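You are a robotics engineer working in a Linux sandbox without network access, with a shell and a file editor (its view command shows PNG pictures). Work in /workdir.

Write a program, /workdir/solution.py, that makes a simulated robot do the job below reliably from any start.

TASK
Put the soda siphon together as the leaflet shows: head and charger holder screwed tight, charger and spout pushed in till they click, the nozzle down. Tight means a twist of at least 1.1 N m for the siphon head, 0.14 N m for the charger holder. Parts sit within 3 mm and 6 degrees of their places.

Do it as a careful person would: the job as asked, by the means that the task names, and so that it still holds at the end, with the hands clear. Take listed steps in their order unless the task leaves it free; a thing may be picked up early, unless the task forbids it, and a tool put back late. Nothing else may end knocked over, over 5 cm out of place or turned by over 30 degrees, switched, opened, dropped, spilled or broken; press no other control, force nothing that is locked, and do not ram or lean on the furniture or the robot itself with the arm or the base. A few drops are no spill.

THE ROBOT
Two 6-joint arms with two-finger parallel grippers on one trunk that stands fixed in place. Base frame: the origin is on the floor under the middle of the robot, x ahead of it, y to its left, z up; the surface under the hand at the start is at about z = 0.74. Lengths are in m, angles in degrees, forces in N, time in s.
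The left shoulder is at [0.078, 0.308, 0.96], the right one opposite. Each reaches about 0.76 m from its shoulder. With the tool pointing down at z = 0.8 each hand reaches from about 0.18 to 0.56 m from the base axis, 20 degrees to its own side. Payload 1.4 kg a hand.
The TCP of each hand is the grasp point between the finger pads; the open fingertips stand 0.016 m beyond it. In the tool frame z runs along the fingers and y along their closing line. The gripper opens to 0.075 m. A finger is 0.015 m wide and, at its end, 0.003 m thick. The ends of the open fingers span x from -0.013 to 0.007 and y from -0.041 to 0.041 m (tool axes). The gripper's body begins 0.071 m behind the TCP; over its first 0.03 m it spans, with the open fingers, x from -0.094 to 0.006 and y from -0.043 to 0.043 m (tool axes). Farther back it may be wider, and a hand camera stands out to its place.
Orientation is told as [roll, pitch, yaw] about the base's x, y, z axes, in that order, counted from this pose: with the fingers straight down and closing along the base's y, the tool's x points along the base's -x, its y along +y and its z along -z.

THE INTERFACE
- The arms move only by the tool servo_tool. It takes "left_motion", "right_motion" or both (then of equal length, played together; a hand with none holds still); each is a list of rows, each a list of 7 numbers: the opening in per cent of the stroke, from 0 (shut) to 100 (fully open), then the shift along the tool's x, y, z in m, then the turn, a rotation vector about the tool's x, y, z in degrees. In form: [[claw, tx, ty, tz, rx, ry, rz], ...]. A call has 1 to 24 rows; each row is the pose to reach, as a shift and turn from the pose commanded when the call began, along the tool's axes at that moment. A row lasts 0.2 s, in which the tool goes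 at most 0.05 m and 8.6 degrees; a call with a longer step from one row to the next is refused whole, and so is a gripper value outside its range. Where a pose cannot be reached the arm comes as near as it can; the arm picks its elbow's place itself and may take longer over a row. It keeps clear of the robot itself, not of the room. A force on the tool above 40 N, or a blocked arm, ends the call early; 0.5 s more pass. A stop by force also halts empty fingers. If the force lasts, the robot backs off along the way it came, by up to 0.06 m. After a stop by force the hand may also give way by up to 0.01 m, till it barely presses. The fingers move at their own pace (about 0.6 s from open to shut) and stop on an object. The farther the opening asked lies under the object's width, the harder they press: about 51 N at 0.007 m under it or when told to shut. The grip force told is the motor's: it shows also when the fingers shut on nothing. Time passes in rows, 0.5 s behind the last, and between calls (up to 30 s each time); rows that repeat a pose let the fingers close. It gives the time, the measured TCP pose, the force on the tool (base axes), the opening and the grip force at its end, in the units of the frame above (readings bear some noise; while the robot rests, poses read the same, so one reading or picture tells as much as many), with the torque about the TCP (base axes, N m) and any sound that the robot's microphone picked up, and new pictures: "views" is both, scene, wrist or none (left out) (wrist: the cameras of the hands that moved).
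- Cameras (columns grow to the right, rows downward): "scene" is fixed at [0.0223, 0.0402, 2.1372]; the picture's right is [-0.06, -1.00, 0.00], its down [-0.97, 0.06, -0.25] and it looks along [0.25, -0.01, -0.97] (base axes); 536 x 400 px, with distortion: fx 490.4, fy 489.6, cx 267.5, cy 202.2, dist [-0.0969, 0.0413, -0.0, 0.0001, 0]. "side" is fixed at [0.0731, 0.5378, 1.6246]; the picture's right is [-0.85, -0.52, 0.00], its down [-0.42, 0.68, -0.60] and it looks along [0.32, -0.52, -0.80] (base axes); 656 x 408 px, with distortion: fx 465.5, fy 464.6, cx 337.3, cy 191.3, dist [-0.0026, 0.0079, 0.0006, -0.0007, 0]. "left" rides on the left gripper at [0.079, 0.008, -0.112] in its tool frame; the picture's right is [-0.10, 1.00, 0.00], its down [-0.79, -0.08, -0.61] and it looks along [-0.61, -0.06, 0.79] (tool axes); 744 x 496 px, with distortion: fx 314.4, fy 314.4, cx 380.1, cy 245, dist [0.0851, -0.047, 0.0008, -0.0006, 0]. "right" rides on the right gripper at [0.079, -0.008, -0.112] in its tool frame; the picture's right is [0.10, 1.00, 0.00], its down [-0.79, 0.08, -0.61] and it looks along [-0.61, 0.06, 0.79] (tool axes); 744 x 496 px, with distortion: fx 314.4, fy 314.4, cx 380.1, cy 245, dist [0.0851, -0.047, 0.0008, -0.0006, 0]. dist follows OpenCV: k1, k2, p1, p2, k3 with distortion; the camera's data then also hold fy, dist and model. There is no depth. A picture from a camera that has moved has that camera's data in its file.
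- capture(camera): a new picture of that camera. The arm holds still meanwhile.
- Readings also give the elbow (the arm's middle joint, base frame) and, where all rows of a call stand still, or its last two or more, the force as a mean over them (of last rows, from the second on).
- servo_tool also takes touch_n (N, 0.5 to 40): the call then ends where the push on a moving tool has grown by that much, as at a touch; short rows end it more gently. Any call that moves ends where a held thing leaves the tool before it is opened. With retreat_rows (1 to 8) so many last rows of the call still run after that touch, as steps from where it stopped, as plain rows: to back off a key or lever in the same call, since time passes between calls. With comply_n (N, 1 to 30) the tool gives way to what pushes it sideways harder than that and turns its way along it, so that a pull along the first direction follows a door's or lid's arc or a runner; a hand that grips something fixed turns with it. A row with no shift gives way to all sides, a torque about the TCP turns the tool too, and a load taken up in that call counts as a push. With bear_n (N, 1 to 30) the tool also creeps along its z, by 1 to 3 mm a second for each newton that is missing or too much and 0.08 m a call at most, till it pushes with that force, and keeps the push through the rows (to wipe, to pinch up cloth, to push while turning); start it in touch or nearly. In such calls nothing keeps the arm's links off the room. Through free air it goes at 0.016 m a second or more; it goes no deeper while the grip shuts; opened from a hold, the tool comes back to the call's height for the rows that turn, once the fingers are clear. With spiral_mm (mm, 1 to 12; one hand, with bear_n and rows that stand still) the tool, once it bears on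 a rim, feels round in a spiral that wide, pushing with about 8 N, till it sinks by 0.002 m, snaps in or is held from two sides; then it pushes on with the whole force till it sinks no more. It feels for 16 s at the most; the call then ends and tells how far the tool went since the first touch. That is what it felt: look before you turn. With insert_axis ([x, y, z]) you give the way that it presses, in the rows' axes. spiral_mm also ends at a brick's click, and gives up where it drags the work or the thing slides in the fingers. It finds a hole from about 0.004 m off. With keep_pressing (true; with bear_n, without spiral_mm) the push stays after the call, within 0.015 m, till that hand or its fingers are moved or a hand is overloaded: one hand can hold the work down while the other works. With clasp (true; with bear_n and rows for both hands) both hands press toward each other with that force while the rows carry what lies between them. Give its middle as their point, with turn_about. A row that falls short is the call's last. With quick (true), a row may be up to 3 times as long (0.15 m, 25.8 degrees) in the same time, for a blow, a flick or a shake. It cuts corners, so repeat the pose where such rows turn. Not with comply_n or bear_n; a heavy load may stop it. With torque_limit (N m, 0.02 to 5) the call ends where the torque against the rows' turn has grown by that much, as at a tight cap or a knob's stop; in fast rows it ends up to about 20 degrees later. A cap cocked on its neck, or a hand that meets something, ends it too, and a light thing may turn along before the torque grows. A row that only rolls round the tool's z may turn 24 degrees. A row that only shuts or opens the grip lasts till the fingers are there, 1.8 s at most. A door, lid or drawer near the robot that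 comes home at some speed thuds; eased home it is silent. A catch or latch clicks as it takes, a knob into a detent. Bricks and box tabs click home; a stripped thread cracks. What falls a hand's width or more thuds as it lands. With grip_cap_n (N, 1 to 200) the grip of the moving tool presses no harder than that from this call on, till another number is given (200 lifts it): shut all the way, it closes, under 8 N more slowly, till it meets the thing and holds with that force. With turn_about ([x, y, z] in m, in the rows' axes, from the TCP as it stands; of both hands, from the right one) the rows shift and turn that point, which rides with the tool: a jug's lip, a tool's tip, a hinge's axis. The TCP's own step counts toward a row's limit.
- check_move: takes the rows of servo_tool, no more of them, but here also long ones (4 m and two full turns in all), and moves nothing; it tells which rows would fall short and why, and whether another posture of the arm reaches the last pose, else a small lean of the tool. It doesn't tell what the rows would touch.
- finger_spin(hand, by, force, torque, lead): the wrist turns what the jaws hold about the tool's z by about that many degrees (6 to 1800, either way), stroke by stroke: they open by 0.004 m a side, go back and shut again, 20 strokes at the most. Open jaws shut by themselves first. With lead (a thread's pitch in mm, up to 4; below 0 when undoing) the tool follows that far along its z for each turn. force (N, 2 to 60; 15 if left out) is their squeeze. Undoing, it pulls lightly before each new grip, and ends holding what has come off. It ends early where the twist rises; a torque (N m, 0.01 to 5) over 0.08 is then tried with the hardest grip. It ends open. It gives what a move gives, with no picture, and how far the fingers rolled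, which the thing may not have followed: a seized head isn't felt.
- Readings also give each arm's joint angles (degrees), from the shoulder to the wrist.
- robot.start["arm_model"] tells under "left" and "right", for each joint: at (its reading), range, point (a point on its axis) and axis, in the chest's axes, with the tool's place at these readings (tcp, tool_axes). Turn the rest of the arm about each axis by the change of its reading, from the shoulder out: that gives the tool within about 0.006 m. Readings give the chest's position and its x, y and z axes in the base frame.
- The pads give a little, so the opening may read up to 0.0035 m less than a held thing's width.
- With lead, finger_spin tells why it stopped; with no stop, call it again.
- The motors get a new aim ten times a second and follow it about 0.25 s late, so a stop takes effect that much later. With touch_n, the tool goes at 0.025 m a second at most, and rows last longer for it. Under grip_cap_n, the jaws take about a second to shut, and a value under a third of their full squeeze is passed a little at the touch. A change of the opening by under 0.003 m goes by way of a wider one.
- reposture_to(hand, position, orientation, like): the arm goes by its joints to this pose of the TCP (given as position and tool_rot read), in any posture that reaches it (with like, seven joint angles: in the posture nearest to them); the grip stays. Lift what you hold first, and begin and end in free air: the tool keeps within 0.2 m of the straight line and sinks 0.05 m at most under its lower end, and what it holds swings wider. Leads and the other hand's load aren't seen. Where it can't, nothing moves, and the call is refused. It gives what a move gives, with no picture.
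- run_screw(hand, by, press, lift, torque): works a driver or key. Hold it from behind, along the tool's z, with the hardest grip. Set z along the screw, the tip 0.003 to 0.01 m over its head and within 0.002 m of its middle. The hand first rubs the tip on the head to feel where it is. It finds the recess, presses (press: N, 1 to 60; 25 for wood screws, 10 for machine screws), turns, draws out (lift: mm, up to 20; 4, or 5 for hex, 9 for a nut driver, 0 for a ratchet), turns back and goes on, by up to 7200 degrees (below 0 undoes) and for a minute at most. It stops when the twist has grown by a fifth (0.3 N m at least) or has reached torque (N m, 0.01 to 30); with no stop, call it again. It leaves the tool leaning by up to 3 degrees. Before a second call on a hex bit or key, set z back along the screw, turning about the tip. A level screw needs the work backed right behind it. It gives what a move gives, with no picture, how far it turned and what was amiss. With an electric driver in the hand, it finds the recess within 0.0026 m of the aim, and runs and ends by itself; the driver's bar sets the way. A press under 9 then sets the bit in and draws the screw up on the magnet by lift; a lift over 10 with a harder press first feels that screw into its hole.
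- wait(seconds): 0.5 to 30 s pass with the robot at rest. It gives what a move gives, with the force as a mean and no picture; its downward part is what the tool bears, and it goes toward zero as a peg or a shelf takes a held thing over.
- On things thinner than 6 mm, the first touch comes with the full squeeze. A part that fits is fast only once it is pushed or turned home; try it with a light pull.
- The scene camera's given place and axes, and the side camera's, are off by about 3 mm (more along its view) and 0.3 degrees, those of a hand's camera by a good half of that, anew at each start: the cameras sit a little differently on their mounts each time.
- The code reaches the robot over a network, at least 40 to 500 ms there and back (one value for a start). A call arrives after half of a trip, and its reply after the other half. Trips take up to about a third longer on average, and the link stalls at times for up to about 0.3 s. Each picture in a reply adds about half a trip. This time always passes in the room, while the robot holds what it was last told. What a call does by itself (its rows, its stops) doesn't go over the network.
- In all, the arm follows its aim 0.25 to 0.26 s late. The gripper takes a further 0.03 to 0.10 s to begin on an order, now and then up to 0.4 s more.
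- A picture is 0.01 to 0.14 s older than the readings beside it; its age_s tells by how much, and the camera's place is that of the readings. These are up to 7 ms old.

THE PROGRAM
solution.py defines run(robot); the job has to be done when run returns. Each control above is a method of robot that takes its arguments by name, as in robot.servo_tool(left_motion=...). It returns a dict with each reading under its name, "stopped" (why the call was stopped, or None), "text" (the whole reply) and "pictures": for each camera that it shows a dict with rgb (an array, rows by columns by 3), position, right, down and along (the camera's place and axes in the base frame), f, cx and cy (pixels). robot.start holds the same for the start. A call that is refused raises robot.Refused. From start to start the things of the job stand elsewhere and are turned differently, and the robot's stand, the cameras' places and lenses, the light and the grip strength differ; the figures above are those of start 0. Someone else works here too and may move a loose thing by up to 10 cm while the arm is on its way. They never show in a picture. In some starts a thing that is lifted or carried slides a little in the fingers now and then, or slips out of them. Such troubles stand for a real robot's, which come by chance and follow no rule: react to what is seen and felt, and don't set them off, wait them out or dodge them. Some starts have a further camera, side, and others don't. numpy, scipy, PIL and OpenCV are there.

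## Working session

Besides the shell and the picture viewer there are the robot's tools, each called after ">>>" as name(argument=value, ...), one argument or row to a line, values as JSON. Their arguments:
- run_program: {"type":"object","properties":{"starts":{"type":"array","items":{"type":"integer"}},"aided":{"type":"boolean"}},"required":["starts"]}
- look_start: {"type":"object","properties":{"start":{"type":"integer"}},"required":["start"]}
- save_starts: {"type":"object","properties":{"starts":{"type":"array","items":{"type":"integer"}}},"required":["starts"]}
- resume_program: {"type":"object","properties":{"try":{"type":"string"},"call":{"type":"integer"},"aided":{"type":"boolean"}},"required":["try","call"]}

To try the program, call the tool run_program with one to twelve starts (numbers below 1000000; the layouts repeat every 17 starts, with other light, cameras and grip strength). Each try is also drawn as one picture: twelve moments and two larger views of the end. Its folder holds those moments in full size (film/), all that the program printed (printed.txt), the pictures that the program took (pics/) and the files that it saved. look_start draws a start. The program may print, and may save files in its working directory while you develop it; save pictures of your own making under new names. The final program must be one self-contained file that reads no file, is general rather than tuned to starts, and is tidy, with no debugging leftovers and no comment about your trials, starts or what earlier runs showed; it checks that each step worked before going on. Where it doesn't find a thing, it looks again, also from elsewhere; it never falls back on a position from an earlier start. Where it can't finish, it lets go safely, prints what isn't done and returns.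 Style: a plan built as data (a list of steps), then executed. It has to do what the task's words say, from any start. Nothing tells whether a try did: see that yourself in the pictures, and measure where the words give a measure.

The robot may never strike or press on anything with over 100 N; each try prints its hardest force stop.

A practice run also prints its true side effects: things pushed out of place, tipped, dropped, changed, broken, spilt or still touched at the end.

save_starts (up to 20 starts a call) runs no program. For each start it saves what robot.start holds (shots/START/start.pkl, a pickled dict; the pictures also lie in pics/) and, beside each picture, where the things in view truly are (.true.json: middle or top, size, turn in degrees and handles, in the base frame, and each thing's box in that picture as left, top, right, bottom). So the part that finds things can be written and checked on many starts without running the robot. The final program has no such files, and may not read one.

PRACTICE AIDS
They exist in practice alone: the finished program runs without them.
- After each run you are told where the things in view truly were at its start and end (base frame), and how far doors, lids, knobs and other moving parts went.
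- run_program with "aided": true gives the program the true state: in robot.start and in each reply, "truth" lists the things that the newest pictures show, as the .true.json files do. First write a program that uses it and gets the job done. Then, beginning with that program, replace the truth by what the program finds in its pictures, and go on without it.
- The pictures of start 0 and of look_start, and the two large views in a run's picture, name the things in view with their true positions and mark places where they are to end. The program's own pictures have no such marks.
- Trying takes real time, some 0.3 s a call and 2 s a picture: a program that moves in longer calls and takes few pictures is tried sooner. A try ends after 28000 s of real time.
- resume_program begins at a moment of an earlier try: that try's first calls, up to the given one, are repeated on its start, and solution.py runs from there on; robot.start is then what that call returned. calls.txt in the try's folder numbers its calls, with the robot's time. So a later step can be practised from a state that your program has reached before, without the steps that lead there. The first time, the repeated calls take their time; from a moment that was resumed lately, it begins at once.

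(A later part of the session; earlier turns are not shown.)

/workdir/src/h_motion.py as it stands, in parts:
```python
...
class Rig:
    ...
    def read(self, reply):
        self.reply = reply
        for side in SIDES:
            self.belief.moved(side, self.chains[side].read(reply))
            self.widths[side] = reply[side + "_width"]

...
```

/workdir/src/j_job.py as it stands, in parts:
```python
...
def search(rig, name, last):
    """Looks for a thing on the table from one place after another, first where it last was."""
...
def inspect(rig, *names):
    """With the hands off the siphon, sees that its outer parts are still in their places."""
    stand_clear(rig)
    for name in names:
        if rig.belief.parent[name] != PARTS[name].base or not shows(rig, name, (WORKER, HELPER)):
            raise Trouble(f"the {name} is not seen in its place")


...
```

>>> run_program(
  starts=[91,92,93,94,95,97,98,99,203,204,205,215],
  aided=true,
)

```text
start 91: the program ran to its end; ended at 1336 s after 641 calls; force stops 0; side effects: none; picture: runs/038_start91/film.png
truly, at the start (base frame, m): siphon foot middle [0.455, 0.031, 0.751], turned 145.0 degrees; siphon bottle middle [0.417, 0.171, 0.822], turned 57.0 degrees; neck sleeve middle [0.276, 0.137, 0.768], turned -176.0 degrees; riser tube middle [0.282, -0.057, 0.75], turned 32.0 degrees; head gasket middle [0.476, 0.332, 0.743], turned -158.0 degrees; siphon head middle [0.345, -0.35, 0.774], turned -166.0 degrees; siphon spout middle [0.432, -0.193, 0.778], turned -80.0 degrees; soda charger middle [0.494, -0.269, 0.772], turned 72.0 degrees; charger holder middle [0.504, -0.117, 0.777], turned 13.0 degrees; garnish tin middle [0.245, -0.54, 0.752], turned -90.0 degrees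; syrup flask middle [0.316, -0.625, 0.751], turned -93.0 degrees; gin flask middle [0.176, -0.624, 0.751], turned -86.0 degrees; leaflet middle [0.64, 0.007, 0.873], turned -89.0 degrees; gold strainer lid middle [0.365, 0.48, 0.764], turned -90.0 degrees; drying block middle [0.421, -0.145, 0.76], turned -80.0 degrees; gold shaker cap middle [0.46, 0.48, 0.751], turned -90.0 degrees
truly, at the end (base frame, m): siphon foot middle [0.33, -0.023, 0.751], turned -146.0 degrees; siphon bottle middle [0.33, -0.023, 0.827], turned -115.0 degrees; neck sleeve middle [0.33, -0.024, 0.888], turned 60.0 degrees; riser tube middle [0.33, -0.024, 0.851], turned -155.0 degrees; head gasket middle [0.33, -0.024, 0.924], turned -84.0 degrees; siphon head middle [0.354, -0.021, 0.932], turned -28.0 degrees; siphon spout middle [0.307, -0.067, 0.933], turned -28.0 degrees; soda charger middle [0.376, -0.048, 0.977], turned 23.0 degrees; charger holder middle [0.376, -0.048, 0.977], turned 32.0 degrees; gold strainer lid middle [0.365, 0.48, 0.764], turned -90.0 degrees; ice block middle [0.26, 0.52, 0.757], turned -96.0 degrees; garnish tin middle [0.245, -0.54, 0.752], turned -90.0 degrees; ice dish middle [0.26, 0.55, 0.744], turned -90.0 degrees; gold shaker tin middle [0.365, 0.585, 0.795], turned -90.0 degrees; ice block middle [0.26, 0.58, 0.757], turned -82.0 degrees; gold shaker cap middle [0.46, 0.48, 0.751], turned -90.0 degrees
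#48 the bottle has slipped out of the fingers

start 92: the program ran to its end; ended at 1461 s after 578 calls; force stops 0; side effects: none; picture: runs/038_start92/film.png
truly, at the start (base frame, m): siphon foot middle [0.49, 0.238, 0.751], turned 0.0 degrees; siphon bottle middle [0.423, 0.108, 0.822], turned 121.0 degrees; neck sleeve middle [0.236, 0.137, 0.768], turned -34.0 degrees; riser tube middle [0.283, -0.057, 0.75], turned -145.0 degrees; head gasket middle [0.25, 0.032, 0.743], turned -14.0 degrees; siphon head middle [0.39, -0.007, 0.774], turned 91.0 degrees; siphon spout middle [0.342, -0.27, 0.778], turned -90.0 degrees; soda charger middle [0.416, -0.138, 0.772], turned -41.0 degrees; charger holder middle [0.254, -0.191, 0.777], turned -71.0 degrees; drying block middle [0.34, -0.22, 0.76], turned -90.0 degrees; leaflet middle [0.644, -0.02, 0.873], turned -90.0 degrees; gold strainer lid middle [0.365, 0.48, 0.764], turned -90.0 degrees; gold shaker cap middle [0.46, 0.48, 0.751], turned -90.0 degrees
truly, at the end (base frame, m): siphon foot middle [0.273, -0.068, 0.751], turned -31.0 degrees; siphon bottle middle [0.272, -0.068, 0.827], turned 11.0 degrees; neck sleeve middle [0.272, -0.068, 0.888], turned 75.0 degrees; riser tube middle [0.272, -0.068, 0.851], turned -49.0 degrees; head gasket middle [0.272, -0.068, 0.924], turned 10.0 degrees; siphon head middle [0.296, -0.071, 0.932], turned -40.0 degrees; siphon spout middle [0.24, -0.106, 0.933], turned -40.0 degrees; soda charger middle [0.312, -0.102, 0.977], turned 26.0 degrees; charger holder middle [0.312, -0.102, 0.977], turned -110.0 degrees; drying block middle [0.341, -0.221, 0.76], turned -89.0 degrees; garnish tin middle [0.245, -0.54, 0.752], turned -90.0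 degrees; gold strainer lid middle [0.365, 0.48, 0.764], turned -90.0 degrees; gold shaker cap middle [0.46, 0.48, 0.751], turned -90.0 degrees; syrup flask middle [0.316, -0.625, 0.751], turned -93.0 degrees; gin flask middle [0.176, -0.624, 0.751], turned -86.0 degrees

start 93: the program ran to its end; ended at 1311 s after 588 calls; force stops 0; side effects: none; picture: runs/038_start93/film.png
truly, at the start (base frame, m): siphon foot middle [0.465, -0.149, 0.751], turned -87.0 degrees; siphon bottle middle [0.495, 0.149, 0.822], turned 68.0 degrees; neck sleeve middle [0.409, 0.018, 0.768], turned -153.0 degrees; riser tube middle [0.304, -0.101, 0.75], turned 74.0 degrees; head gasket middle [0.367, 0.087, 0.743], turned 47.0 degrees; siphon head middle [0.44, -0.288, 0.774], turned 72.0 degrees; siphon spout middle [0.325, -0.382, 0.778], turned -65.0 degrees; soda charger middle [0.48, -0.413, 0.772], turned -57.0 degrees; charger holder middle [0.322, -0.212, 0.777], turned 28.0 degrees; drying block middle [0.302, -0.337, 0.76], turned -65.0 degrees; leaflet middle [0.644, -0.12, 0.873], turned -90.0 degrees; gold strainer lid middle [0.365, 0.38, 0.764], turned -90.0 degrees; ice block middle [0.26, 0.42, 0.757], turned -96.0 degrees
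truly, at the end (base frame, m): siphon foot middle [0.317, -0.026, 0.751], turned 101.0 degrees; siphon bottle middle [0.316, -0.026, 0.827], turned -33.0 degrees; neck sleeve middle [0.316, -0.027, 0.888], turned 61.0 degrees; riser tube middle [0.316, -0.027, 0.851], turned 21.0 degrees; head gasket middle [0.316, -0.027, 0.924], turned -175.0 degrees; siphon head middle [0.34, -0.023, 0.932], turned -27.0 degrees; siphon spout middle [0.294, -0.07, 0.933], turned -27.0 degrees; soda charger middle [0.362, -0.05, 0.977], turned -119.0 degrees; charger holder middle [0.363, -0.05, 0.977], turned -12.0 degrees; drying block middle [0.305, -0.336, 0.76], turned -64.0 degrees; ice block middle [0.26, 0.42, 0.757], turned -96.0 degrees; gold strainer lid middle [0.365, 0.38, 0.764], turned -90.0 degrees; ice dish middle [0.26, 0.45, 0.744], turned -90.0 degrees; ice block middle [0.26, 0.48, 0.757], turned -82.0 degrees; gold shaker tin middle [0.365, 0.485, 0.795], turned -90.0 degrees; gold shaker cap middle [0.46, 0.38, 0.751], turned -90.0 degrees

start 94: the program ran to its end; ended at 1270 s after 608 calls; force stops 0; side effects: none; picture: runs/038_start94/film.png
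truly, at the start (base frame, m): siphon foot middle [0.353, -0.092, 0.751], turned -178.0 degrees; siphon bottle middle [0.427, 0.233, 0.822], turned 85.0 degrees; neck sleeve middle [0.356, 0.059, 0.768], turned 2.0 degrees; riser tube middle [0.474, 0.074, 0.75], turned 96.0 degrees; head gasket middle [0.452, 0.011, 0.743], turned -97.0 degrees; siphon head middle [0.501, -0.13, 0.774], turned -139.0 degrees; siphon spout middle [0.392, -0.32, 0.778], turned -90.0 degrees; soda charger middle [0.494, -0.406, 0.772], turned 161.0 degrees; charger holder middle [0.327, -0.415, 0.777], turned 116.0 degrees; ice block middle [0.31, 0.47, 0.757], turned -96.0 degrees; drying block middle [0.39, -0.27, 0.76], turned -90.0 degrees; gold strainer lid middle [0.415, 0.43, 0.764], turned -90.0 degrees; ice dish middle [0.31, 0.5, 0.744], turned -90.0 degrees; ice block middle [0.31, 0.53, 0.757], turned -82.0 degrees; gold shaker tin middle [0.415, 0.535, 0.795], turned -90.0 degrees; gold shaker cap middle [0.51, 0.43, 0.751], turned -90.0 degrees
truly, at the end (base frame, m): siphon foot middle [0.314, -0.069, 0.751], turned 164.0 degrees; siphon bottle middle [0.315, -0.07, 0.827], turned 3.0 degrees; neck sleeve middle [0.315, -0.069, 0.888], turned 32.0 degrees; riser tube middle [0.314, -0.069, 0.851], turned 17.0 degrees; head gasket middle [0.315, -0.069, 0.924], turned 26.0 degrees; siphon head middle [0.338, -0.065, 0.932], turned -23.0 degrees; siphon spout middle [0.296, -0.115, 0.933], turned -23.0 degrees; soda charger middle [0.362, -0.09, 0.977], turned 122.0 degrees; charger holder middle [0.363, -0.09, 0.977], turned 116.0 degrees; drying block middle [0.39, -0.27, 0.76], turned -90.0 degrees; ice dish middle [0.31, 0.5, 0.744], turned -90.0 degrees;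 gold strainer lid middle [0.415, 0.43, 0.764], turned -90.0 degrees; gold shaker tin middle [0.415, 0.535, 0.795], turned -90.0 degrees; garnish tin middle [0.295, -0.59, 0.752], turned -90.0 degrees; gold shaker cap middle [0.51, 0.43, 0.751], turned -90.0 degrees; gin flask middle [0.225, -0.674, 0.751], turned -86.0 degrees
truly, parts that move: blue pizza box inner wall turns from 90 (shut) to 0 (open) degrees: 0 at the start, 0 to 0 on the way, 0 at the end; blue pizza box left front ear turns from 90 (shut) to 0 (open) degrees: -0 at the start, -0 to -0 on the way, -0 at the end; blue pizza box wall top turns from 90 (shut) to 0 (open) degrees: -0 at the start, -0 to -0 on the way, -0 at the end

start 95: the program ran to its end; ended at 1424 s after 593 calls; force stops 0; side effects: none; picture: runs/038_start95/film.png
truly, at the start (base frame, m): siphon foot middle [0.361, 0.085, 0.751], turned 22.0 degrees; siphon bottle middle [0.492, 0.141, 0.822], turned 92.0 degrees; neck sleeve middle [0.396, 0.19, 0.768], turned -155.0 degrees; riser tube middle [0.495, 0.039, 0.75], turned -43.0 degrees; head gasket middle [0.44, 0.304, 0.743], turned 43.0 degrees; siphon head middle [0.47, -0.118, 0.774], turned -6.0 degrees; siphon spout middle [0.362, -0.187, 0.778], turned -63.0 degrees; soda charger middle [0.443, -0.287, 0.772], turned -155.0 degrees; charger holder middle [0.531, -0.214, 0.777], turned 125.0 degrees; garnish tin middle [0.245, -0.49, 0.752], turned -90.0 degrees; syrup flask middle [0.315, -0.576, 0.751], turned -93.0 degrees; gin flask middle [0.175, -0.574, 0.751], turned -86.0 degrees; blue pizza box inner wall middle [0.245, -0.684, 0.741], turned to 0.0 degrees (shut 90.0, open 0.0); gold strainer lid middle [0.365, 0.53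, 0.764], turned -90.0 degrees; blue pizza box wall top middle [0.245, -0.712, 0.741], turned to -0.0 degrees (shut 90.0, open 0.0); leaflet middle [0.641, 0.037, 0.873], turned -90.0 degrees
truly, at the end (base frame, m): siphon foot middle [0.337, -0.002, 0.751], turned 74.0 degrees; siphon bottle middle [0.337, -0.003, 0.827], turned 114.0 degrees; neck sleeve middle [0.338, -0.003, 0.888], turned 53.0 degrees; riser tube middle [0.337, -0.003, 0.851], turned -142.0 degrees; head gasket middle [0.337, -0.003, 0.924], turned -134.0 degrees; siphon head middle [0.361, 0.0, 0.932], turned -25.0 degrees; siphon spout middle [0.316, -0.048, 0.933], turned -25.0 degrees; soda charger middle [0.385, -0.025, 0.977], turned 149.0 degrees; charger holder middle [0.385, -0.025, 0.977], turned 89.0 degrees; garnish tin middle [0.245, -0.49, 0.752], turned -90.0 degrees; gold strainer lid middle [0.365, 0.53, 0.764], turned -90.0 degrees; drying block middle [0.337, -0.143, 0.76], turned -63.0 degrees; syrup flask middle [0.315, -0.576, 0.751], turned -93.0 degrees; gin flask middle [0.175, -0.574, 0.751], turned -86.0 degrees; gold shaker cap middle [0.46, 0.53, 0.751], turned -90.0 degrees; gold shaker tin middle [0.365, 0.635, 0.795], turned -90.0 degrees
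truly, parts that move: blue pizza box inner wall turns from 90 (shut) to 0 (open) degrees: 0 at the start, 0 to 0 on the way, 0 at the end; blue pizza box wall top turns from 90 (shut) to 0 (open) degrees: -0 at the start, -0 to -0 on the way, -0 at the end; blue pizza box left front ear turns from 90 (shut) to 0 (open) degrees: -0 at the start, -0 to -0 on the way, -0 at the end

start 97: the program ran to its end; ended at 1353 s after 594 calls; force stops 0; side effects: none; picture: runs/038_start97/film.png
truly, at the start (base frame, m): siphon foot middle [0.367, 0.061, 0.751], turned 56.0 degrees; siphon bottle middle [0.322, 0.281, 0.822], turned 61.0 degrees; neck sleeve middle [0.415, 0.174, 0.768], turned 78.0 degrees; riser tube middle [0.22, -0.171, 0.75], turned 12.0 degrees; head gasket middle [0.206, 0.267, 0.743], turned 169.0 degrees; siphon head middle [0.405, -0.139, 0.774], turned 59.0 degrees; siphon spout middle [0.284, -0.182, 0.778], turned -92.0 degrees; soda charger middle [0.253, 0.006, 0.772], turned -38.0 degrees; charger holder middle [0.301, -0.309, 0.777], turned 121.0 degrees; drying block middle [0.283, -0.132, 0.76], turned -92.0 degrees; leaflet middle [0.594, 0.03, 0.873], turned -90.0 degrees; garnish tin middle [0.195, -0.49, 0.752], turned -90.0 degrees
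truly, at the end (base frame, m): siphon foot middle [0.341, -0.016, 0.751], turned 77.0 degrees; siphon bottle middle [0.341, -0.016, 0.827], turned 86.0 degrees; neck sleeve middle [0.341, -0.016, 0.888], turned 69.0 degrees; riser tube middle [0.341, -0.016, 0.851], turned -58.0 degrees; head gasket middle [0.341, -0.016, 0.924], turned 74.0 degrees; siphon head middle [0.364, -0.013, 0.932], turned -26.0 degrees; siphon spout middle [0.319, -0.06, 0.933], turned -26.0 degrees; soda charger middle [0.387, -0.038, 0.977], turned -38.0 degrees; charger holder middle [0.387, -0.039, 0.977], turned 99.0 degrees; garnish tin middle [0.195, -0.49, 0.752], turned -90.0 degrees; gold strainer lid middle [0.315, 0.53, 0.764], turned -90.0 degrees; drying block middle [0.285, -0.132, 0.76], turned -90.0 degrees; syrup flask middle [0.265, -0.576, 0.751], turned -93.0 degrees; ice block middle [0.21, 0.57, 0.757], turned -96.0 degrees; gin flask middle [0.125, -0.574, 0.751], turned -86.0 degrees; gold shaker cap middle [0.41, 0.53, 0.751], turned -90.0 degrees
truly, parts that move: blue pizza box inner wall turns from 90 (shut) to 0 (open) degrees: 0 at the start, 0 to 0 on the way, 0 at the end; blue pizza box wall top turns from 90 (shut) to 0 (open) degrees: -0 at the start, -0 to -0 on the way, -0 at the end; blue pizza box left front ear turns from 90 (shut) to 0 (open) degrees: -0 at the start, -0 to -0 on the way, -0 at the end

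start 98: the program ran to its end; ended at 1312 s after 650 calls; force stops 0; side effects: none; picture: runs/038_start98/film.png
truly, at the start (base frame, m): siphon foot middle [0.273, -0.053, 0.751], turned -178.0 degrees; siphon bottle middle [0.332, 0.1, 0.822], turned -17.0 degrees; neck sleeve middle [0.254, 0.093, 0.768], turned 16.0 degrees; riser tube middle [0.422, -0.013, 0.75], turned 7.0 degrees; head gasket middle [0.427, -0.11, 0.743], turned 165.0 degrees; siphon head middle [0.417, -0.4, 0.774], turned -160.0 degrees; siphon spout middle [0.327, -0.285, 0.778], turned -63.0 degrees; soda charger middle [0.2, -0.3, 0.772], turned -37.0 degrees; charger holder middle [0.185, -0.235, 0.777], turned -86.0 degrees; drying block middle [0.302, -0.241, 0.76], turned -63.0 degrees; leaflet middle [0.586, -0.058, 0.873], turned -93.0 degrees; garnish tin middle [0.195, -0.59, 0.752], turned -90.0 degrees
truly, at the end (base frame, m): siphon foot middle [0.298, -0.066, 0.751], turned -34.0 degrees; siphon bottle middle [0.297, -0.066, 0.827], turned -2.0 degrees; riser tube middle [0.298, -0.067, 0.851], turned -130.0 degrees; head gasket middle [0.297, -0.067, 0.924], turned 57.0 degrees; siphon head middle [0.321, -0.065, 0.932], turned -31.0 degrees; siphon spout middle [0.272, -0.109, 0.933], turned -31.0 degrees; soda charger middle [0.342, -0.093, 0.977], turned -146.0 degrees; charger holder middle [0.342, -0.093, 0.977], turned 177.0 degrees; drying block middle [0.304, -0.243, 0.76], turned -62.0 degrees; gold strainer lid middle [0.315, 0.43, 0.764], turned -90.0 degrees; ice block middle [0.21, 0.47, 0.757], turned -96.0 degrees; gold shaker tin middle [0.315, 0.535, 0.795], turned -90.0 degrees; ice dish middle [0.21, 0.5, 0.744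], turned -90.0 degrees; gold shaker cap middle [0.41, 0.43, 0.751], turned -90.0 degrees; ice block middle [0.21, 0.53, 0.757], turned -82.0 degrees; garnish tin middle [0.195, -0.59, 0.752], turned -90.0 degrees
#171 the head has slipped out of the fingers
#458 the holder does not line up with its place
#478 the holder does not line up with its place
#498 the holder does not line up with its place
#518 the holder does not line up with its place

start 99: the program ran to its end; ended at 1486 s after 614 calls; force stops 0; side effects: none; picture: runs/038_start99/film.png
truly, at the start (base frame, m): siphon foot middle [0.413, 0.052, 0.751], turned -97.0 degrees; siphon bottle middle [0.494, 0.183, 0.822], turned -94.0 degrees; neck sleeve middle [0.309, -0.025, 0.768], turned -124.0 degrees; riser tube middle [0.522, -0.021, 0.75], turned -19.0 degrees; head gasket middle [0.41, 0.251, 0.743], turned -179.0 degrees; siphon head middle [0.471, -0.222, 0.774], turned -165.0 degrees; siphon spout middle [0.343, -0.271, 0.778], turned -100.0 degrees; soda charger middle [0.456, -0.413, 0.772], turned -63.0 degrees; charger holder middle [0.387, -0.339, 0.777], turned 84.0 degrees; drying block middle [0.349, -0.221, 0.76], turned -100.0 degrees; leaflet middle [0.695, -0.094, 0.873], turned -90.0 degrees; gold strainer lid middle [0.415, 0.43, 0.764], turned -90.0 degrees; ice block middle [0.31, 0.47, 0.757], turned -96.0 degrees; gold shaker cap middle [0.51, 0.43, 0.751], turned -90.0 degrees
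truly, at the end (base frame, m): siphon foot middle [0.323, -0.053, 0.751], turned -160.0 degrees; siphon bottle middle [0.322, -0.054, 0.827], turned 113.0 degrees; neck sleeve middle [0.323, -0.054, 0.888], turned 171.0 degrees; riser tube middle [0.323, -0.054, 0.851], turned -43.0 degrees; head gasket middle [0.322, -0.055, 0.924], turned 9.0 degrees; siphon head middle [0.346, -0.053, 0.932], turned -30.0 degrees; siphon spout middle [0.298, -0.096, 0.933], turned -30.0 degrees; soda charger middle [0.367, -0.081, 0.977], turned -136.0 degrees; charger holder middle [0.367, -0.08, 0.977], turned 167.0 degrees; ice block middle [0.31, 0.47, 0.757], turned -96.0 degrees; drying block middle [0.35, -0.221, 0.76], turned -100.0 degrees; ice dish middle [0.31, 0.5, 0.744], turned -90.0 degrees; gold strainer lid middle [0.415, 0.43, 0.764], turned -90.0 degrees; ice block middle [0.31, 0.53, 0.757], turned -82.0 degrees; gold shaker tin middle [0.415, 0.535, 0.795], turned -90.0 degrees; garnish tin middle [0.295, -0.59, 0.752], turned -90.0 degrees
truly, parts that move: blue pizza box inner wall turns from 90 (shut) to 0 (open) degrees: 0 at the start, 0 to 0 on the way, 0 at the end; blue pizza box wall top turns from 90 (shut) to 0 (open) degrees: -0 at the start, -0 to -0 on the way, -0 at the end; blue pizza box left front ear turns from 90 (shut) to 0 (open) degrees: -0 at the start, -0 to -0 on the way, -0 at the end
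#96 the sleeve is not where it was

start 203: the program ran to its end; ended at 1230 s after 562 calls; force stops 0; side effects: none; picture: runs/038_start203/film.png
truly, at the start (base frame, m): siphon foot middle [0.343, 0.187, 0.751], turned 98.0 degrees; siphon bottle middle [0.389, -0.168, 0.822], turned 79.0 degrees; neck sleeve middle [0.39, -0.078, 0.768], turned 82.0 degrees; riser tube middle [0.494, 0.001, 0.75], turned 6.0 degrees; head gasket middle [0.334, -0.069, 0.743], turned -165.0 degrees; siphon head middle [0.458, -0.316, 0.774], turned -115.0 degrees; siphon spout middle [0.355, -0.356, 0.778], turned -90.0 degrees; soda charger middle [0.298, -0.162, 0.772], turned 167.0 degrees; charger holder middle [0.561, -0.336, 0.777], turned 120.0 degrees; drying block middle [0.353, -0.306, 0.76], turned -90.0 degrees; leaflet middle [0.644, -0.07, 0.873], turned -90.0 degrees; garnish tin middle [0.245, -0.59, 0.752], turned -90.0 degrees; gold strainer lid middle [0.365, 0.43, 0.764], turned -90.0 degrees
truly, at the end (base frame, m): siphon foot middle [0.285, -0.063, 0.751], turned 161.0 degrees; siphon bottle middle [0.285, -0.063, 0.827], turned 150.0 degrees; neck sleeve middle [0.284, -0.063, 0.888], turned 73.0 degrees; riser tube middle [0.285, -0.063, 0.851], turned -178.0 degrees; head gasket middle [0.284, -0.063, 0.924], turned 63.0 degrees; siphon head middle [0.309, -0.063, 0.932], turned -32.0 degrees; siphon spout middle [0.259, -0.105, 0.933], turned -32.0 degrees; soda charger middle [0.329, -0.09, 0.977], turned 87.0 degrees; charger holder middle [0.329, -0.091, 0.977], turned -129.0 degrees; drying block middle [0.355, -0.306, 0.76], turned -90.0 degrees; gold strainer lid middle [0.365, 0.43, 0.764], turned -90.0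 degrees; ice block middle [0.26, 0.47, 0.757], turned -96.0 degrees; gold shaker tin middle [0.365, 0.535, 0.795], turned -90.0 degrees; ice dish middle [0.26, 0.5, 0.744], turned -90.0 degrees; ice block middle [0.26, 0.53, 0.757], turned -82.0 degrees; gold shaker cap middle [0.46, 0.43, 0.751], turned -90.0 degrees
truly, parts that move: blue pizza box inner wall turns from 90 (shut) to 0 (open) degrees: 0 at the start, 0 to 0 on the way, 0 at the end

start 204: the program ran to its end; ended at 1468 s after 560 calls; force stops 0; side effects: none; picture: runs/038_start204/film.png
truly, at the start (base frame, m): siphon foot middle [0.489, -0.088, 0.751], turned 30.0 degrees; siphon bottle middle [0.423, 0.121, 0.822], turned 33.0 degrees; neck sleeve middle [0.487, 0.026, 0.768], turned -180.0 degrees; riser tube middle [0.552, 0.033, 0.75], turned -172.0 degrees; head gasket middle [0.537, 0.142, 0.743], turned 130.0 degrees; siphon head middle [0.352, -0.027, 0.774], turned 160.0 degrees; siphon spout middle [0.319, -0.327, 0.778], turned -104.0 degrees; soda charger middle [0.485, -0.351, 0.772], turned 150.0 degrees; charger holder middle [0.517, -0.209, 0.777], turned -31.0 degrees; drying block middle [0.329, -0.278, 0.76], turned -104.0 degrees; ice block middle [0.31, 0.47, 0.757], turned -96.0 degrees; ice block middle [0.31, 0.53, 0.757], turned -82.0 degrees; ice dish middle [0.31, 0.5, 0.744], turned -90.0 degrees; gold strainer lid middle [0.415, 0.43, 0.764], turned -90.0 degrees; gold shaker tin middle [0.415, 0.535, 0.795], turned -90.0 degrees; gold shaker cap middle [0.51, 0.43, 0.751], turned -90.0 degrees
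truly, at the end (base frame, m): siphon foot middle [0.315, -0.119, 0.751], turned -152.0 degrees; siphon bottle middle [0.315, -0.118, 0.827], turned 85.0 degrees; neck sleeve middle [0.315, -0.118, 0.888], turned -135.0 degrees; riser tube middle [0.315, -0.118, 0.851], turned 5.0 degrees; head gasket middle [0.316, -0.117, 0.924], turned -12.0 degrees; siphon head middle [0.339, -0.12, 0.932], turned -39.0 degrees; siphon spout middle [0.284, -0.156, 0.933], turned -39.0 degrees; soda charger middle [0.355, -0.15, 0.977], turned 100.0 degrees; charger holder middle [0.355, -0.151, 0.977], turned -79.0 degrees; drying block middle [0.329, -0.278, 0.76], turned -104.0 degrees; ice block middle [0.31, 0.47, 0.757], turned -96.0 degrees; gold strainer lid middle [0.415, 0.43, 0.764], turned -90.0 degrees; ice dish middle [0.31, 0.5, 0.744], turned -90.0 degrees; ice block middle [0.31, 0.53, 0.757], turned -82.0 degrees; gold shaker tin middle [0.415, 0.535, 0.795], turned -90.0 degrees; garnish tin middle [0.295, -0.59, 0.752], turned -90.0 degrees

start 205: the program ran to its end; ended at 1418 s after 600 calls; force stops 0; side effects: none; picture: runs/038_start205/film.png
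truly, at the start (base frame, m): siphon foot middle [0.402, 0.065, 0.751], turned -123.0 degrees; siphon bottle middle [0.341, 0.203, 0.822], turned 44.0 degrees; neck sleeve middle [0.324, -0.047, 0.768], turned 25.0 degrees; riser tube middle [0.366, -0.161, 0.827], turned 62.0 degrees; head gasket middle [0.364, 0.323, 0.743], turned 93.0 degrees; siphon head middle [0.469, -0.163, 0.774], turned 173.0 degrees; siphon spout middle [0.353, -0.231, 0.778], turned -92.0 degrees; soda charger middle [0.375, -0.046, 0.772], turned -41.0 degrees; charger holder middle [0.489, -0.279, 0.777], turned -12.0 degrees; drying block middle [0.353, -0.181, 0.76], turned -92.0 degrees; leaflet middle [0.644, 0.03, 0.873], turned -90.0 degrees; garnish tin middle [0.245, -0.49, 0.752], turned -90.0 degrees
truly, at the end (base frame, m): siphon foot middle [0.277, -0.054, 0.751], turned -141.0 degrees; siphon bottle middle [0.276, -0.054, 0.827], turned 106.0 degrees; neck sleeve middle [0.275, -0.054, 0.888], turned 159.0 degrees; riser tube middle [0.276, -0.054, 0.851], turned -141.0 degrees; head gasket middle [0.275, -0.054, 0.924], turned -106.0 degrees; siphon head middle [0.3, -0.053, 0.932], turned -32.0 degrees; siphon spout middle [0.25, -0.096, 0.933], turned -32.0 degrees; soda charger middle [0.321, -0.082, 0.977], turned -76.0 degrees; charger holder middle [0.32, -0.082, 0.977], turned -23.0 degrees; garnish tin middle [0.245, -0.49, 0.752], turned -90.0 degrees; drying block middle [0.353, -0.181, 0.76], turned -91.0 degrees; gold strainer lid middle [0.365, 0.53, 0.764], turned -90.0 degrees; ice block middle [0.26, 0.57, 0.757], turned -96.0 degrees; syrup flask middle [0.315, -0.576, 0.751], turned -93.0 degrees; gin flask middle [0.175, -0.574, 0.751], turned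 -86.0 degrees; ice dish middle [0.26, 0.6, 0.744], turned -90.0 degrees
truly, parts that move: blue pizza box inner wall turns from 90 (shut) to 0 (open) degrees: 0 at the start, 0 to 0 on the way, 0 at the end; blue pizza box wall top turns from 90 (shut) to 0 (open) degrees: -0 at the start, -0 to -0 on the way, -0 at the end
#42 the foot is not where it was

start 215: the program ran to its end; ended at 1344 s after 549 calls; force stops 0; side effects: none; picture: runs/038_start215/film.png
truly, at the start (base frame, m): siphon foot middle [0.22, -0.098, 0.751], turned 108.0 degrees; siphon bottle middle [0.213, 0.127, 0.822], turned 163.0 degrees; neck sleeve middle [0.325, -0.073, 0.768], turned 138.0 degrees; riser tube middle [0.433, -0.106, 0.75], turned -30.0 degrees; head gasket middle [0.342, 0.176, 0.743], turned -55.0 degrees; siphon head middle [0.418, -0.339, 0.774], turned 25.0 degrees; siphon spout middle [0.224, -0.312, 0.778], turned -110.0 degrees; soda charger middle [0.327, -0.368, 0.772], turned 6.0 degrees; charger holder middle [0.263, -0.464, 0.777], turned -57.0 degrees; drying block middle [0.24, -0.264, 0.76], turned -110.0 degrees; garnish tin middle [0.195, -0.64, 0.752], turned -90.0 degrees; leaflet middle [0.594, -0.12, 0.873], turned -90.0 degrees; syrup flask middle [0.265, -0.726, 0.751], turned -93.0 degrees; gold strainer lid middle [0.315, 0.38, 0.764], turned -90.0 degrees
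truly, at the end (base frame, m): siphon foot middle [0.234, -0.105, 0.751], turned 145.0 degrees; siphon bottle middle [0.233, -0.106, 0.827], turned -16.0 degrees; neck sleeve middle [0.233, -0.106, 0.888], turned 36.0 degrees; riser tube middle [0.233, -0.106, 0.851], turned -100.0 degrees; head gasket middle [0.233, -0.106, 0.924], turned 22.0 degrees; siphon head middle [0.256, -0.11, 0.932], turned -44.0 degrees; siphon spout middle [0.199, -0.141, 0.933], turned -44.0 degrees; soda charger middle [0.27, -0.142, 0.977], turned -46.0 degrees; charger holder middle [0.27, -0.142, 0.977], turned -57.0 degrees; drying block middle [0.241, -0.264, 0.76], turned -110.0 degrees; gold strainer lid middle [0.315, 0.38, 0.764], turned -90.0 degrees; ice block middle [0.21, 0.42, 0.757], turned -96.0 degrees; gold shaker tin middle [0.315, 0.485, 0.795], turned -90.0 degrees; ice block middle [0.21, 0.48, 0.757], turned -82.0 degrees; ice dish middle [0.21, 0.45, 0.744], turned -90.0 degrees; gold shaker cap middle [0.41, 0.38, 0.751], turned -90.0 degrees
truly, parts that move: blue pizza box inner wall turns from 90 (shut) to 0 (open) degrees: 0 at the start, 0 to 0 on the way, 0 at the end; blue pizza box left front ear turns from 90 (shut) to 0 (open) degrees: -0 at the start, -0 to -0 on the way, -0 at the end
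```

```bash
cd /workdir; python3 - <<'EOF'
import glob,re
for f in sorted(glob.glob('runs/038*/log.txt')):
    t=open(f).read()
    out=f[5:-8]
    for name in ('head','holder'):
        m=re.search(r"== step \d+ screw \['%s'\](.*?)\n== "%name,t,re.S)
        if not m: continue
        w=re.findall(r"WIND %s plan (-?\d+) went (-?\d+) twist ([\d.]+) friction \S+ short (\S+)"%name,m.group(1))
        on=re.findall(r"%s on \w+ \[\s*(\S+)\s+(\S+)\s+(\S+?)\s*\].*z\[([\d.]+)"%name,m.group(1))
        out+=f"  {name} n{len(w)} sum {sum(int(x[1]) for x in w):5d} last {w[-1][2]} z {on[-1][2] if on else ''} true {on[-1][3] if on else ''}"
    m=re.search(r"== step \d+ inspect(.*?)\n== ",t,re.S)
    out+=' '+' '.join(re.findall(r"LOOK (\w \w+=\w+)",m.group(1)))
    print(out)
EOF
```

```text
038_start203  head n7 sum  1074 last 1.59 z 153.5 true 0.898  holder n5 sum  1086 last 0.60 z 41.8 true 0.94 r bottle=True r spout=True r holder=True
038_start204  head n7 sum  1074 last 1.64 z 153.4 true 0.898  holder n6 sum  1082 last 0.48 z 41.7 true 0.94 r bottle=True r spout=True r holder=True
038_start205  head n7 sum  1061 last 1.35 z 153.5 true 0.898  holder n5 sum  1083 last 0.62 z 41.8 true 0.94 r bottle=True r spout=True r holder=True
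038_start215  head n7 sum  1063 last 1.49 z 153.5 true 0.898  holder n5 sum  1083 last 0.41 z 41.8 true 0.94 r bottle=True r spout=True r holder=True
038_start91  head n7 sum  1063 last 1.55 z 153.5 true 0.898  holder n8 sum  1087 last 0.86 z 41.8 true 0.94 r bottle=True r spout=True r holder=True
038_start92  head n7 sum  1078 last 1.32 z 153.4 true 0.898  holder n5 sum  1084 last 0.66 z 41.8 true 0.94 r bottle=True r spout=True r holder=True
038_start93  head n6 sum  1065 last 1.54 z 153.5 true 0.898  holder n8 sum  1080 last 0.56 z 41.8 true 0.94 r bottle=True r spout=True r holder=True
038_start94  head n7 sum  1066 last 1.31 z 153.4 true 0.898  holder n8 sum  1080 last 0.47 z 41.7 true 0.94 r bottle=True r spout=True r holder=True
038_start95  head n7 sum  1063 last 1.30 z 153.4 true 0.898  holder n8 sum  1085 last 0.39 z 41.8 true 0.94 r bottle=True r spout=True r holder=True
038_start97  head n7 sum  1064 last 1.34 z 153.5 true 0.898  holder n8 sum  1084 last 0.69 z 41.8 true 0.94 r bottle=True r spout=True r holder=True
038_start98  head n7 sum  1068 last 1.33 z 153.6 true 0.898  holder n5 sum  1082 last 0.89 z 41.8 true 0.941 r bottle=True r spout=True r holder=True
038_start99  head n6 sum  1066 last 1.61 z 153.4 true 0.897  holder n7 sum  1083 last 0.59 z 41.8 true 0.94 r bottle=True r spout=True r holder=True
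```

```bash
cd /workdir; grep -n "LOOK\|holder in hand\|PUSH\|^!!\|^== \|TAKE" runs/038_start98/log.txt | awk '/step 11/,/step 12/' | cut -c1-200 | sed -n '1,24p;100,140p'
```

```text
670:== step 11 fit ['holder'] after call 427 real 1684s cpu 259
671:   TAKE holder right cost 10.1 grip (0, 0, 48) tilt 30 up 0.5
674: #430 LOOK r holder=True righ+0.66/1 foot+0.79/2 hold+0.54/1
677: #432 LOOK r holder=True righ+0.68/1 foot+0.74/1 hold+0.65/3
684: #436 LOOK r holder=True righ+0.58/1 foot+0.73/0 hold+0.69/2
685:     holder in hand [-24.6  -0.4  51.1] ax [ 27.7   0.7 -50.1] to seat [ -61.7 -203.9 -162.3] 1.3deg sd [2.3 2.  1. ] ERR [-0.5 -0.4 -1.9] tilt 1/1
689: #440 LOOK r holder=True righ+0.43/1 bloc+0.56/0 hold+0.45/1 head+0.35/1 spou+0.76/1
690:     holder in hand [-24.7  -0.4  51.5] ax [ 27.6   0.7 -50.2] to seat [ 0.2  2.2 96.6] 1.2deg sd [2.2 2.7 1. ] ERR [ 0.6  0.6 -2.6] tilt 1/1
693: #442 LOOK l holder=None,bottle=True left+0.47/1 bott+0.36/0 bloc+0.72/1 char+0.57/1 head+0.35/1 spou+0.30/0
694:     holder in hand [-24.7  -0.4  51.5] ax [ 27.6   0.7 -50.2] to seat [ 1.5  1.2 69.1] 0.1deg sd [2.2 2.7 1. ] ERR [ 1.6 -0.9 -3. ] tilt 0/1
695: #443 LOOK r bottle=None,holder=True righ+0.47/1 bloc+0.48/0 hold+0.46/0 head+0.35/2 spou+0.83/1
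696:     holder in hand [-25.   -0.4  51.6] ax [ 27.8   0.6 -50.1] to seat [ 0.4  1.6 69. ] 0.2deg sd [2.4 3.  1. ] ERR [ 0.8  0.1 -3.2] tilt 0/1
699: #445 LOOK l holder=None,bottle=True left+0.47/1 bott+0.37/0 char+0.57/0 head+0.37/1 spou+0.30/0
700:     holder in hand [-25.   -0.4  51.6] ax [ 27.8   0.6 -50.1] to seat [-0.1  1.6 68.9] 0.2deg sd [2.4 3.  1. ] ERR [ 0.3  1.3 -2.3] tilt 1/1
701: #446 LOOK r bottle=None,holder=True righ+0.47/1 bloc+0.48/0 hold+0.52/0 head+0.35/2 spou+0.79/1
702:     holder in hand [-25.4  -0.3  51.4] ax [ 28.2   0.6 -49.9] to seat [ 0.8  0.8 68.7] 0.6deg sd [2.5 3.3 0.9] ERR [ 0.7  0.5 -2.5] tilt 1/1
705: #448 LOOK l holder=None,bottle=True left+0.40/0 bott+0.34/1 bloc+0.73/0 char+0.56/0 head+0.36/1 spou+0.30/0
706:     holder in hand [-25.4  -0.3  51.4] ax [ 28.2   0.6 -49.9] to seat [-0.4 -0.1 68.1] 0.4deg sd [2.6 3.3 0.9] ERR [ 0.2  1.1 -3.1] tilt 1/1
707: #449 LOOK r bottle=None,holder=True righ+0.47/1 bloc+0.42/1 hold+0.52/0 head+0.36/2 spou+0.78/1
708:     holder in hand [-25.7  -0.4  51.3] ax [ 28.5   0.7 -49.7] to seat [ 0.2 -0.4 67.9] 0.6deg sd [2.7 3.5 0.9] ERR [ 0.6  0.7 -3.3] tilt 1/1
711: #451 LOOK l holder=None,bottle=True left+0.42/0 bott+0.34/1 bloc+0.72/0 char+0.56/0 head+0.35/1 spou+0.31/0
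712:     holder in hand [-25.7  -0.4  51.3] ax [ 28.5   0.7 -49.7] to seat [-0.3  0.4 68.6] 0.3deg sd [2.7 3.5 0.9] ERR [ 0.8  0.1 -3.6] tilt 1/1
713: #452 LOOK r bottle=None,holder=True righ+0.43/1 hold+0.49/0 head+0.34/0 spou+0.76/0
714:     holder in hand [-25.9  -0.4  51.3] ax [ 28.7   0.7 -49.6] to seat [-0.1  0.2 68.6] 0.2deg sd [2.8 3.7 0.9] ERR [ 0.9 -0.  -3.6] tilt 0/1
854: #509 LOOK r bottle=None,holder=True righ+0.50/1 hold+0.58/0 head+0.39/1 spou+0.76/1
855:     holder in hand [-27.   -2.8  50.7] ax [ 29.6   3.  -49. ] to seat [-0.2  0.  68.2] 0.4deg sd [3.2 3.6 0.8] ERR [ 0.5 -0.6 -3.1] tilt 1/4
858: #511 LOOK l holder=None,bottle=True left+0.43/0 bott+0.35/0 bloc+0.72/0 char+0.56/0 head+0.36/0 spou+0.31/0
859:     holder in hand [-27.   -2.8  50.7] ax [ 29.6   3.  -49. ] to seat [ 0.1 -0.2 67.5] 0.1deg sd [3.2 3.6 0.8] ERR [ 0.7 -0.9 -3.9] tilt 1/4
860: #512 LOOK r bottle=None,holder=True righ+0.48/1 hold+0.54/0 head+0.41/1 spou+0.77/1
861:     holder in hand [-27.1  -2.8  50.7] ax [ 29.7   3.  -48.9] to seat [-0.3 -0.5 67.5] 0.2deg sd [3.1 3.5 0.8] ERR [ 0.3 -0.8 -3.9] tilt 0/4
864: #514 LOOK l holder=None,bottle=True left+0.52/1 bott+0.36/0 bloc+0.73/0 char+0.55/0 head+0.36/1 spou+0.31/0
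865:     holder in hand [-27.1  -2.8  50.7] ax [ 29.7   3.  -48.9] to seat [-0.6 -0.5 67.6] 0.1deg sd [3.1 3.5 0.8] ERR [ 0.2 -0.7 -3.8] tilt 1/4
866: #515 LOOK r bottle=None,holder=True righ+0.46/1 hold+0.53/0 head+0.38/1 spou+0.73/1
867:     holder in hand [-27.   -2.9  50.7] ax [ 29.7   3.1 -48.9] to seat [-0.3 -0.2 67.7] 0.1deg sd [3.1 3.5 0.8] ERR [ 0.5 -0.7 -3.7] tilt 1/4
870: #517 LOOK l holder=None,bottle=True left+0.43/0 bott+0.34/0 bloc+0.74/0 char+0.56/0 head+0.38/1 spou+0.31/0
871:     holder in hand [-27.   -2.9  50.7] ax [ 29.7   3.1 -48.9] to seat [-0.4 -0.7 80. ] 0.0deg sd [3.2 3.6 0.8] ERR [ 0.1 -1.1 -3.4] tilt 1/4
872: #518 LOOK r bottle=None,holder=True righ+0.46/1 hold+0.57/0 head+0.37/0 spou+0.76/0
873:     holder in hand [-26.7  -3.   51. ] ax [ 29.3   3.2 -49.1] to seat [-0.7 -0.2 79.9] 0.4deg sd [3.  3.5 0.8] ERR [ 0.1 -0.8 -3.5] tilt 1/4
874:!! TROUBLE after call 518: the holder does not line up with its place < fit insert line_up
885: #520 LOOK r holder=True righ+0.45/1 hold+0.51/0 head+0.38/1 spou+0.75/0
886:     holder in hand [-26.7  -3.   50.9] ax [ 29.3   3.2 -49.1] to seat [ -0.3   0.7 101.9] 0.3deg sd [1.2 3.5 0.9] ERR [-0.1 -0.5 -3.5] tilt 1/4
889: #522 LOOK l holder=None,bottle=True left+0.48/0 bott+0.34/0 bloc+0.73/0 char+0.57/0 head+0.35/1 spou+0.30/0
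890:     holder in hand [-26.7  -3.   50.9] ax [ 29.3   3.2 -49.1] to seat [ 0.1  0.3 67.7] 0.5deg sd [1.2 3.5 0.9] ERR [ 0.4 -0.6 -3.6] tilt 1/4
891: #523 LOOK r bottle=None,holder=True righ+0.49/1 hold+0.54/0 head+0.37/1 spou+0.78/0
892:     holder in hand [-26.6  -2.9  50.9] ax [ 29.3   3.1 -49.1] to seat [ 0.4  0.7 67.7] 0.4deg sd [0.9 3.4 0.9] ERR [ 0.7 -0.4 -2.6] tilt 1/4
895: #525 LOOK l holder=None,bottle=True left+0.48/0 bott+0.34/0 bloc+0.72/0 char+0.56/0 head+0.37/0 spou+0.30/0
896:     holder in hand [-26.6  -2.9  50.9] ax [ 29.3   3.1 -49.1] to seat [ 1.4 -0.3 68.7] 0.6deg sd [1.  3.4 0.9] ERR [ 0.5  0.4 -3.6] tilt 1/4
897: #526 LOOK r bottle=None,holder=True righ+0.47/1 hold+0.49/0 head+0.38/1 spou+0.76/1
898:     holder in hand [-26.3  -3.2  51.1] ax [ 29.    3.4 -49.3] to seat [ 1.3 -0.2 68.8] 0.4deg sd [1.  3.3 0.8] ERR [ 0.6  0.4 -3.6] tilt 1/4
901: #528 LOOK l holder=None,bottle=True left+0.45/0 bott+0.34/0 bloc+0.72/0 char+0.55/0 head+0.36/0 spou+0.30/0
902:     holder in hand [-26.3  -3.2  51.1] ax [ 29.    3.4 -49.3] to seat [ 0.3  0.5 68.3] 0.4deg sd [1.  3.3 0.8] ERR [ 0.2  0.5 -3.1] tilt 1/4
903: #529 LOOK r bottle=None,holder=True righ+0.48/1 hold+0.46/0 head+0.38/1 spou+0.76/1
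904:     holder in hand [-26.2  -3.5  51.1] ax [ 28.9   3.6 -49.3] to seat [ 0.1  0.2 68.4] 0.3deg sd [1.3 3.  0.8] ERR [ 0.   0.2 -4. ] tilt 1/4
907: #531 LOOK l holder=None,bottle=True left+0.49/0 bott+0.34/0 bloc+0.72/0 char+0.56/0 head+0.36/0 spou+0.29/0
908:     holder in hand [-26.2  -3.5  51.1] ax [ 28.9   3.6 -49.3] to seat [-0.2  0.4 67.9] 0.2deg sd [1.3 3.  0.8] ERR [-0.  -0.4 -3.4] tilt 1/4
909: #532 LOOK r bottle=None,holder=True righ+0.48/1 hold+0.47/0 head+0.38/0 spou+0.75/1
910:     holder in hand [-26.   -3.7  51.2] ax [ 28.7   3.9 -49.5] to seat [-0.6  0.4 68. ] 0.5deg sd [1.2 2.9 0.8] ERR [-0.2 -0.3 -3.3] tilt 1/4
913: #534 LOOK l holder=None,bottle=True left+0.49/1 bott+0.34/0 bloc+0.71/0 char+0.56/0 head+0.36/0 spou+0.30/0
914:     holder in hand [-26.   -3.7  51.2] ax [ 28.7   3.9 -49.5] to seat [-1.  -1.  67.5] 0.5deg sd [1.2 2.9 0.8] ERR [-0.2  0.2 -2.9] tilt 0/4
915: #535 LOOK r bottle=None,holder=True righ+0.49/1 hold+0.50/0 head+0.38/1 spou+0.79/0
916:     holder in hand [-25.5  -3.4  51.5] ax [ 28.3   3.6 -49.7] to seat [-1.  -0.3 67.5] 0.2deg sd [0.9 2.  0.8] ERR [-0.  -0.5 -2.9] tilt 1/4
922:   PUSH holder calls 1 miss [-0.6  0.2 -0.2] to seat [-0.6 -0.1 54.8]
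923: #540 LOOK l holder=None,bottle=True left+0.42/0 bott+0.34/0 bloc+0.73/0 char+0.56/1 head+0.37/0 spou+0.29/0
924:     holder in hand [-25.5  -3.4  51.5] ax [ 28.3   3.6 -49.7] to seat [-0.6 -0.2 54.8] 0.0deg sd [1.4 2.4 0.9] ERR [ 0.4  0.5 -3.6] tilt 1/4
925: #541 LOOK r bottle=None,holder=True righ+0.51/1 hold+0.51/0 head+0.41/1 spou+0.79/0
```

```bash
cd /workdir; ls -l --time-style=full-iso runs/038_*/log.txt solution.py | awk '{print $7,$9}'; python3 -c "
import cv2,numpy as np
ims=[cv2.resize(cv2.imread(f'runs/038_start98/v{n}.jpg'),None,fx=.5,fy=.5,interpolation=cv2.INTER_AREA) for n in (442,443,540,541)]
cv2.imwrite('v.png',np.vstack([np.hstack(ims[:2]),np.hstack(ims[2:])]))"; for d in runs/038_* runs/037_*; do echo -n "$d "; awk '/step 11/,/step 12/' $d/log.txt | grep -o "LOOK l holder=[A-Za-z]*" | sed 's/LOOK l holder=//' | cut -c1 | tr -d '\n'; echo; done
```

```text
07:17:17.867037070 runs/038_start203/log.txt
07:22:02.791054006 runs/038_start204/log.txt
07:20:08.511047213 runs/038_start205/log.txt
07:17:31.967037908 runs/038_start215/log.txt
07:20:05.895047058 runs/038_start91/log.txt
07:18:18.811040692 runs/038_start92/log.txt
07:20:52.475049827 runs/038_start93/log.txt
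07:15:51.799031953 runs/038_start94/log.txt
07:19:12.435043880 runs/038_start95/log.txt
07:17:01.467036095 runs/038_start97/log.txt
07:21:02.327050412 runs/038_start98/log.txt
07:20:43.911049317 runs/038_start99/log.txt
06:42:46.442913938 solution.py
runs/038_start203 NNT
runs/038_start204 NNT
runs/038_start205 NNT
runs/038_start215 NNT
runs/038_start91 NNT
runs/038_start92 NNT
runs/038_start93 NNT
runs/038_start94 NNT
runs/038_start95 NNT
runs/038_start97 NNT
runs/038_start98 NNNNNNNNNNNNNNNNNNNNNNNNNNNNNNT
runs/038_start99 NNT
runs/037_start80 
runs/037_start81 NNNNT
runs/037_start82 NNT
runs/037_start83 NNT
runs/037_start84 NNNT
runs/037_start85 NNT
runs/037_start86 NNT
runs/037_start87 NNT
runs/037_start88 NNT
runs/037_start89 NNT
runs/037_start90 NNNT
runs/037_start96 NNNT
```

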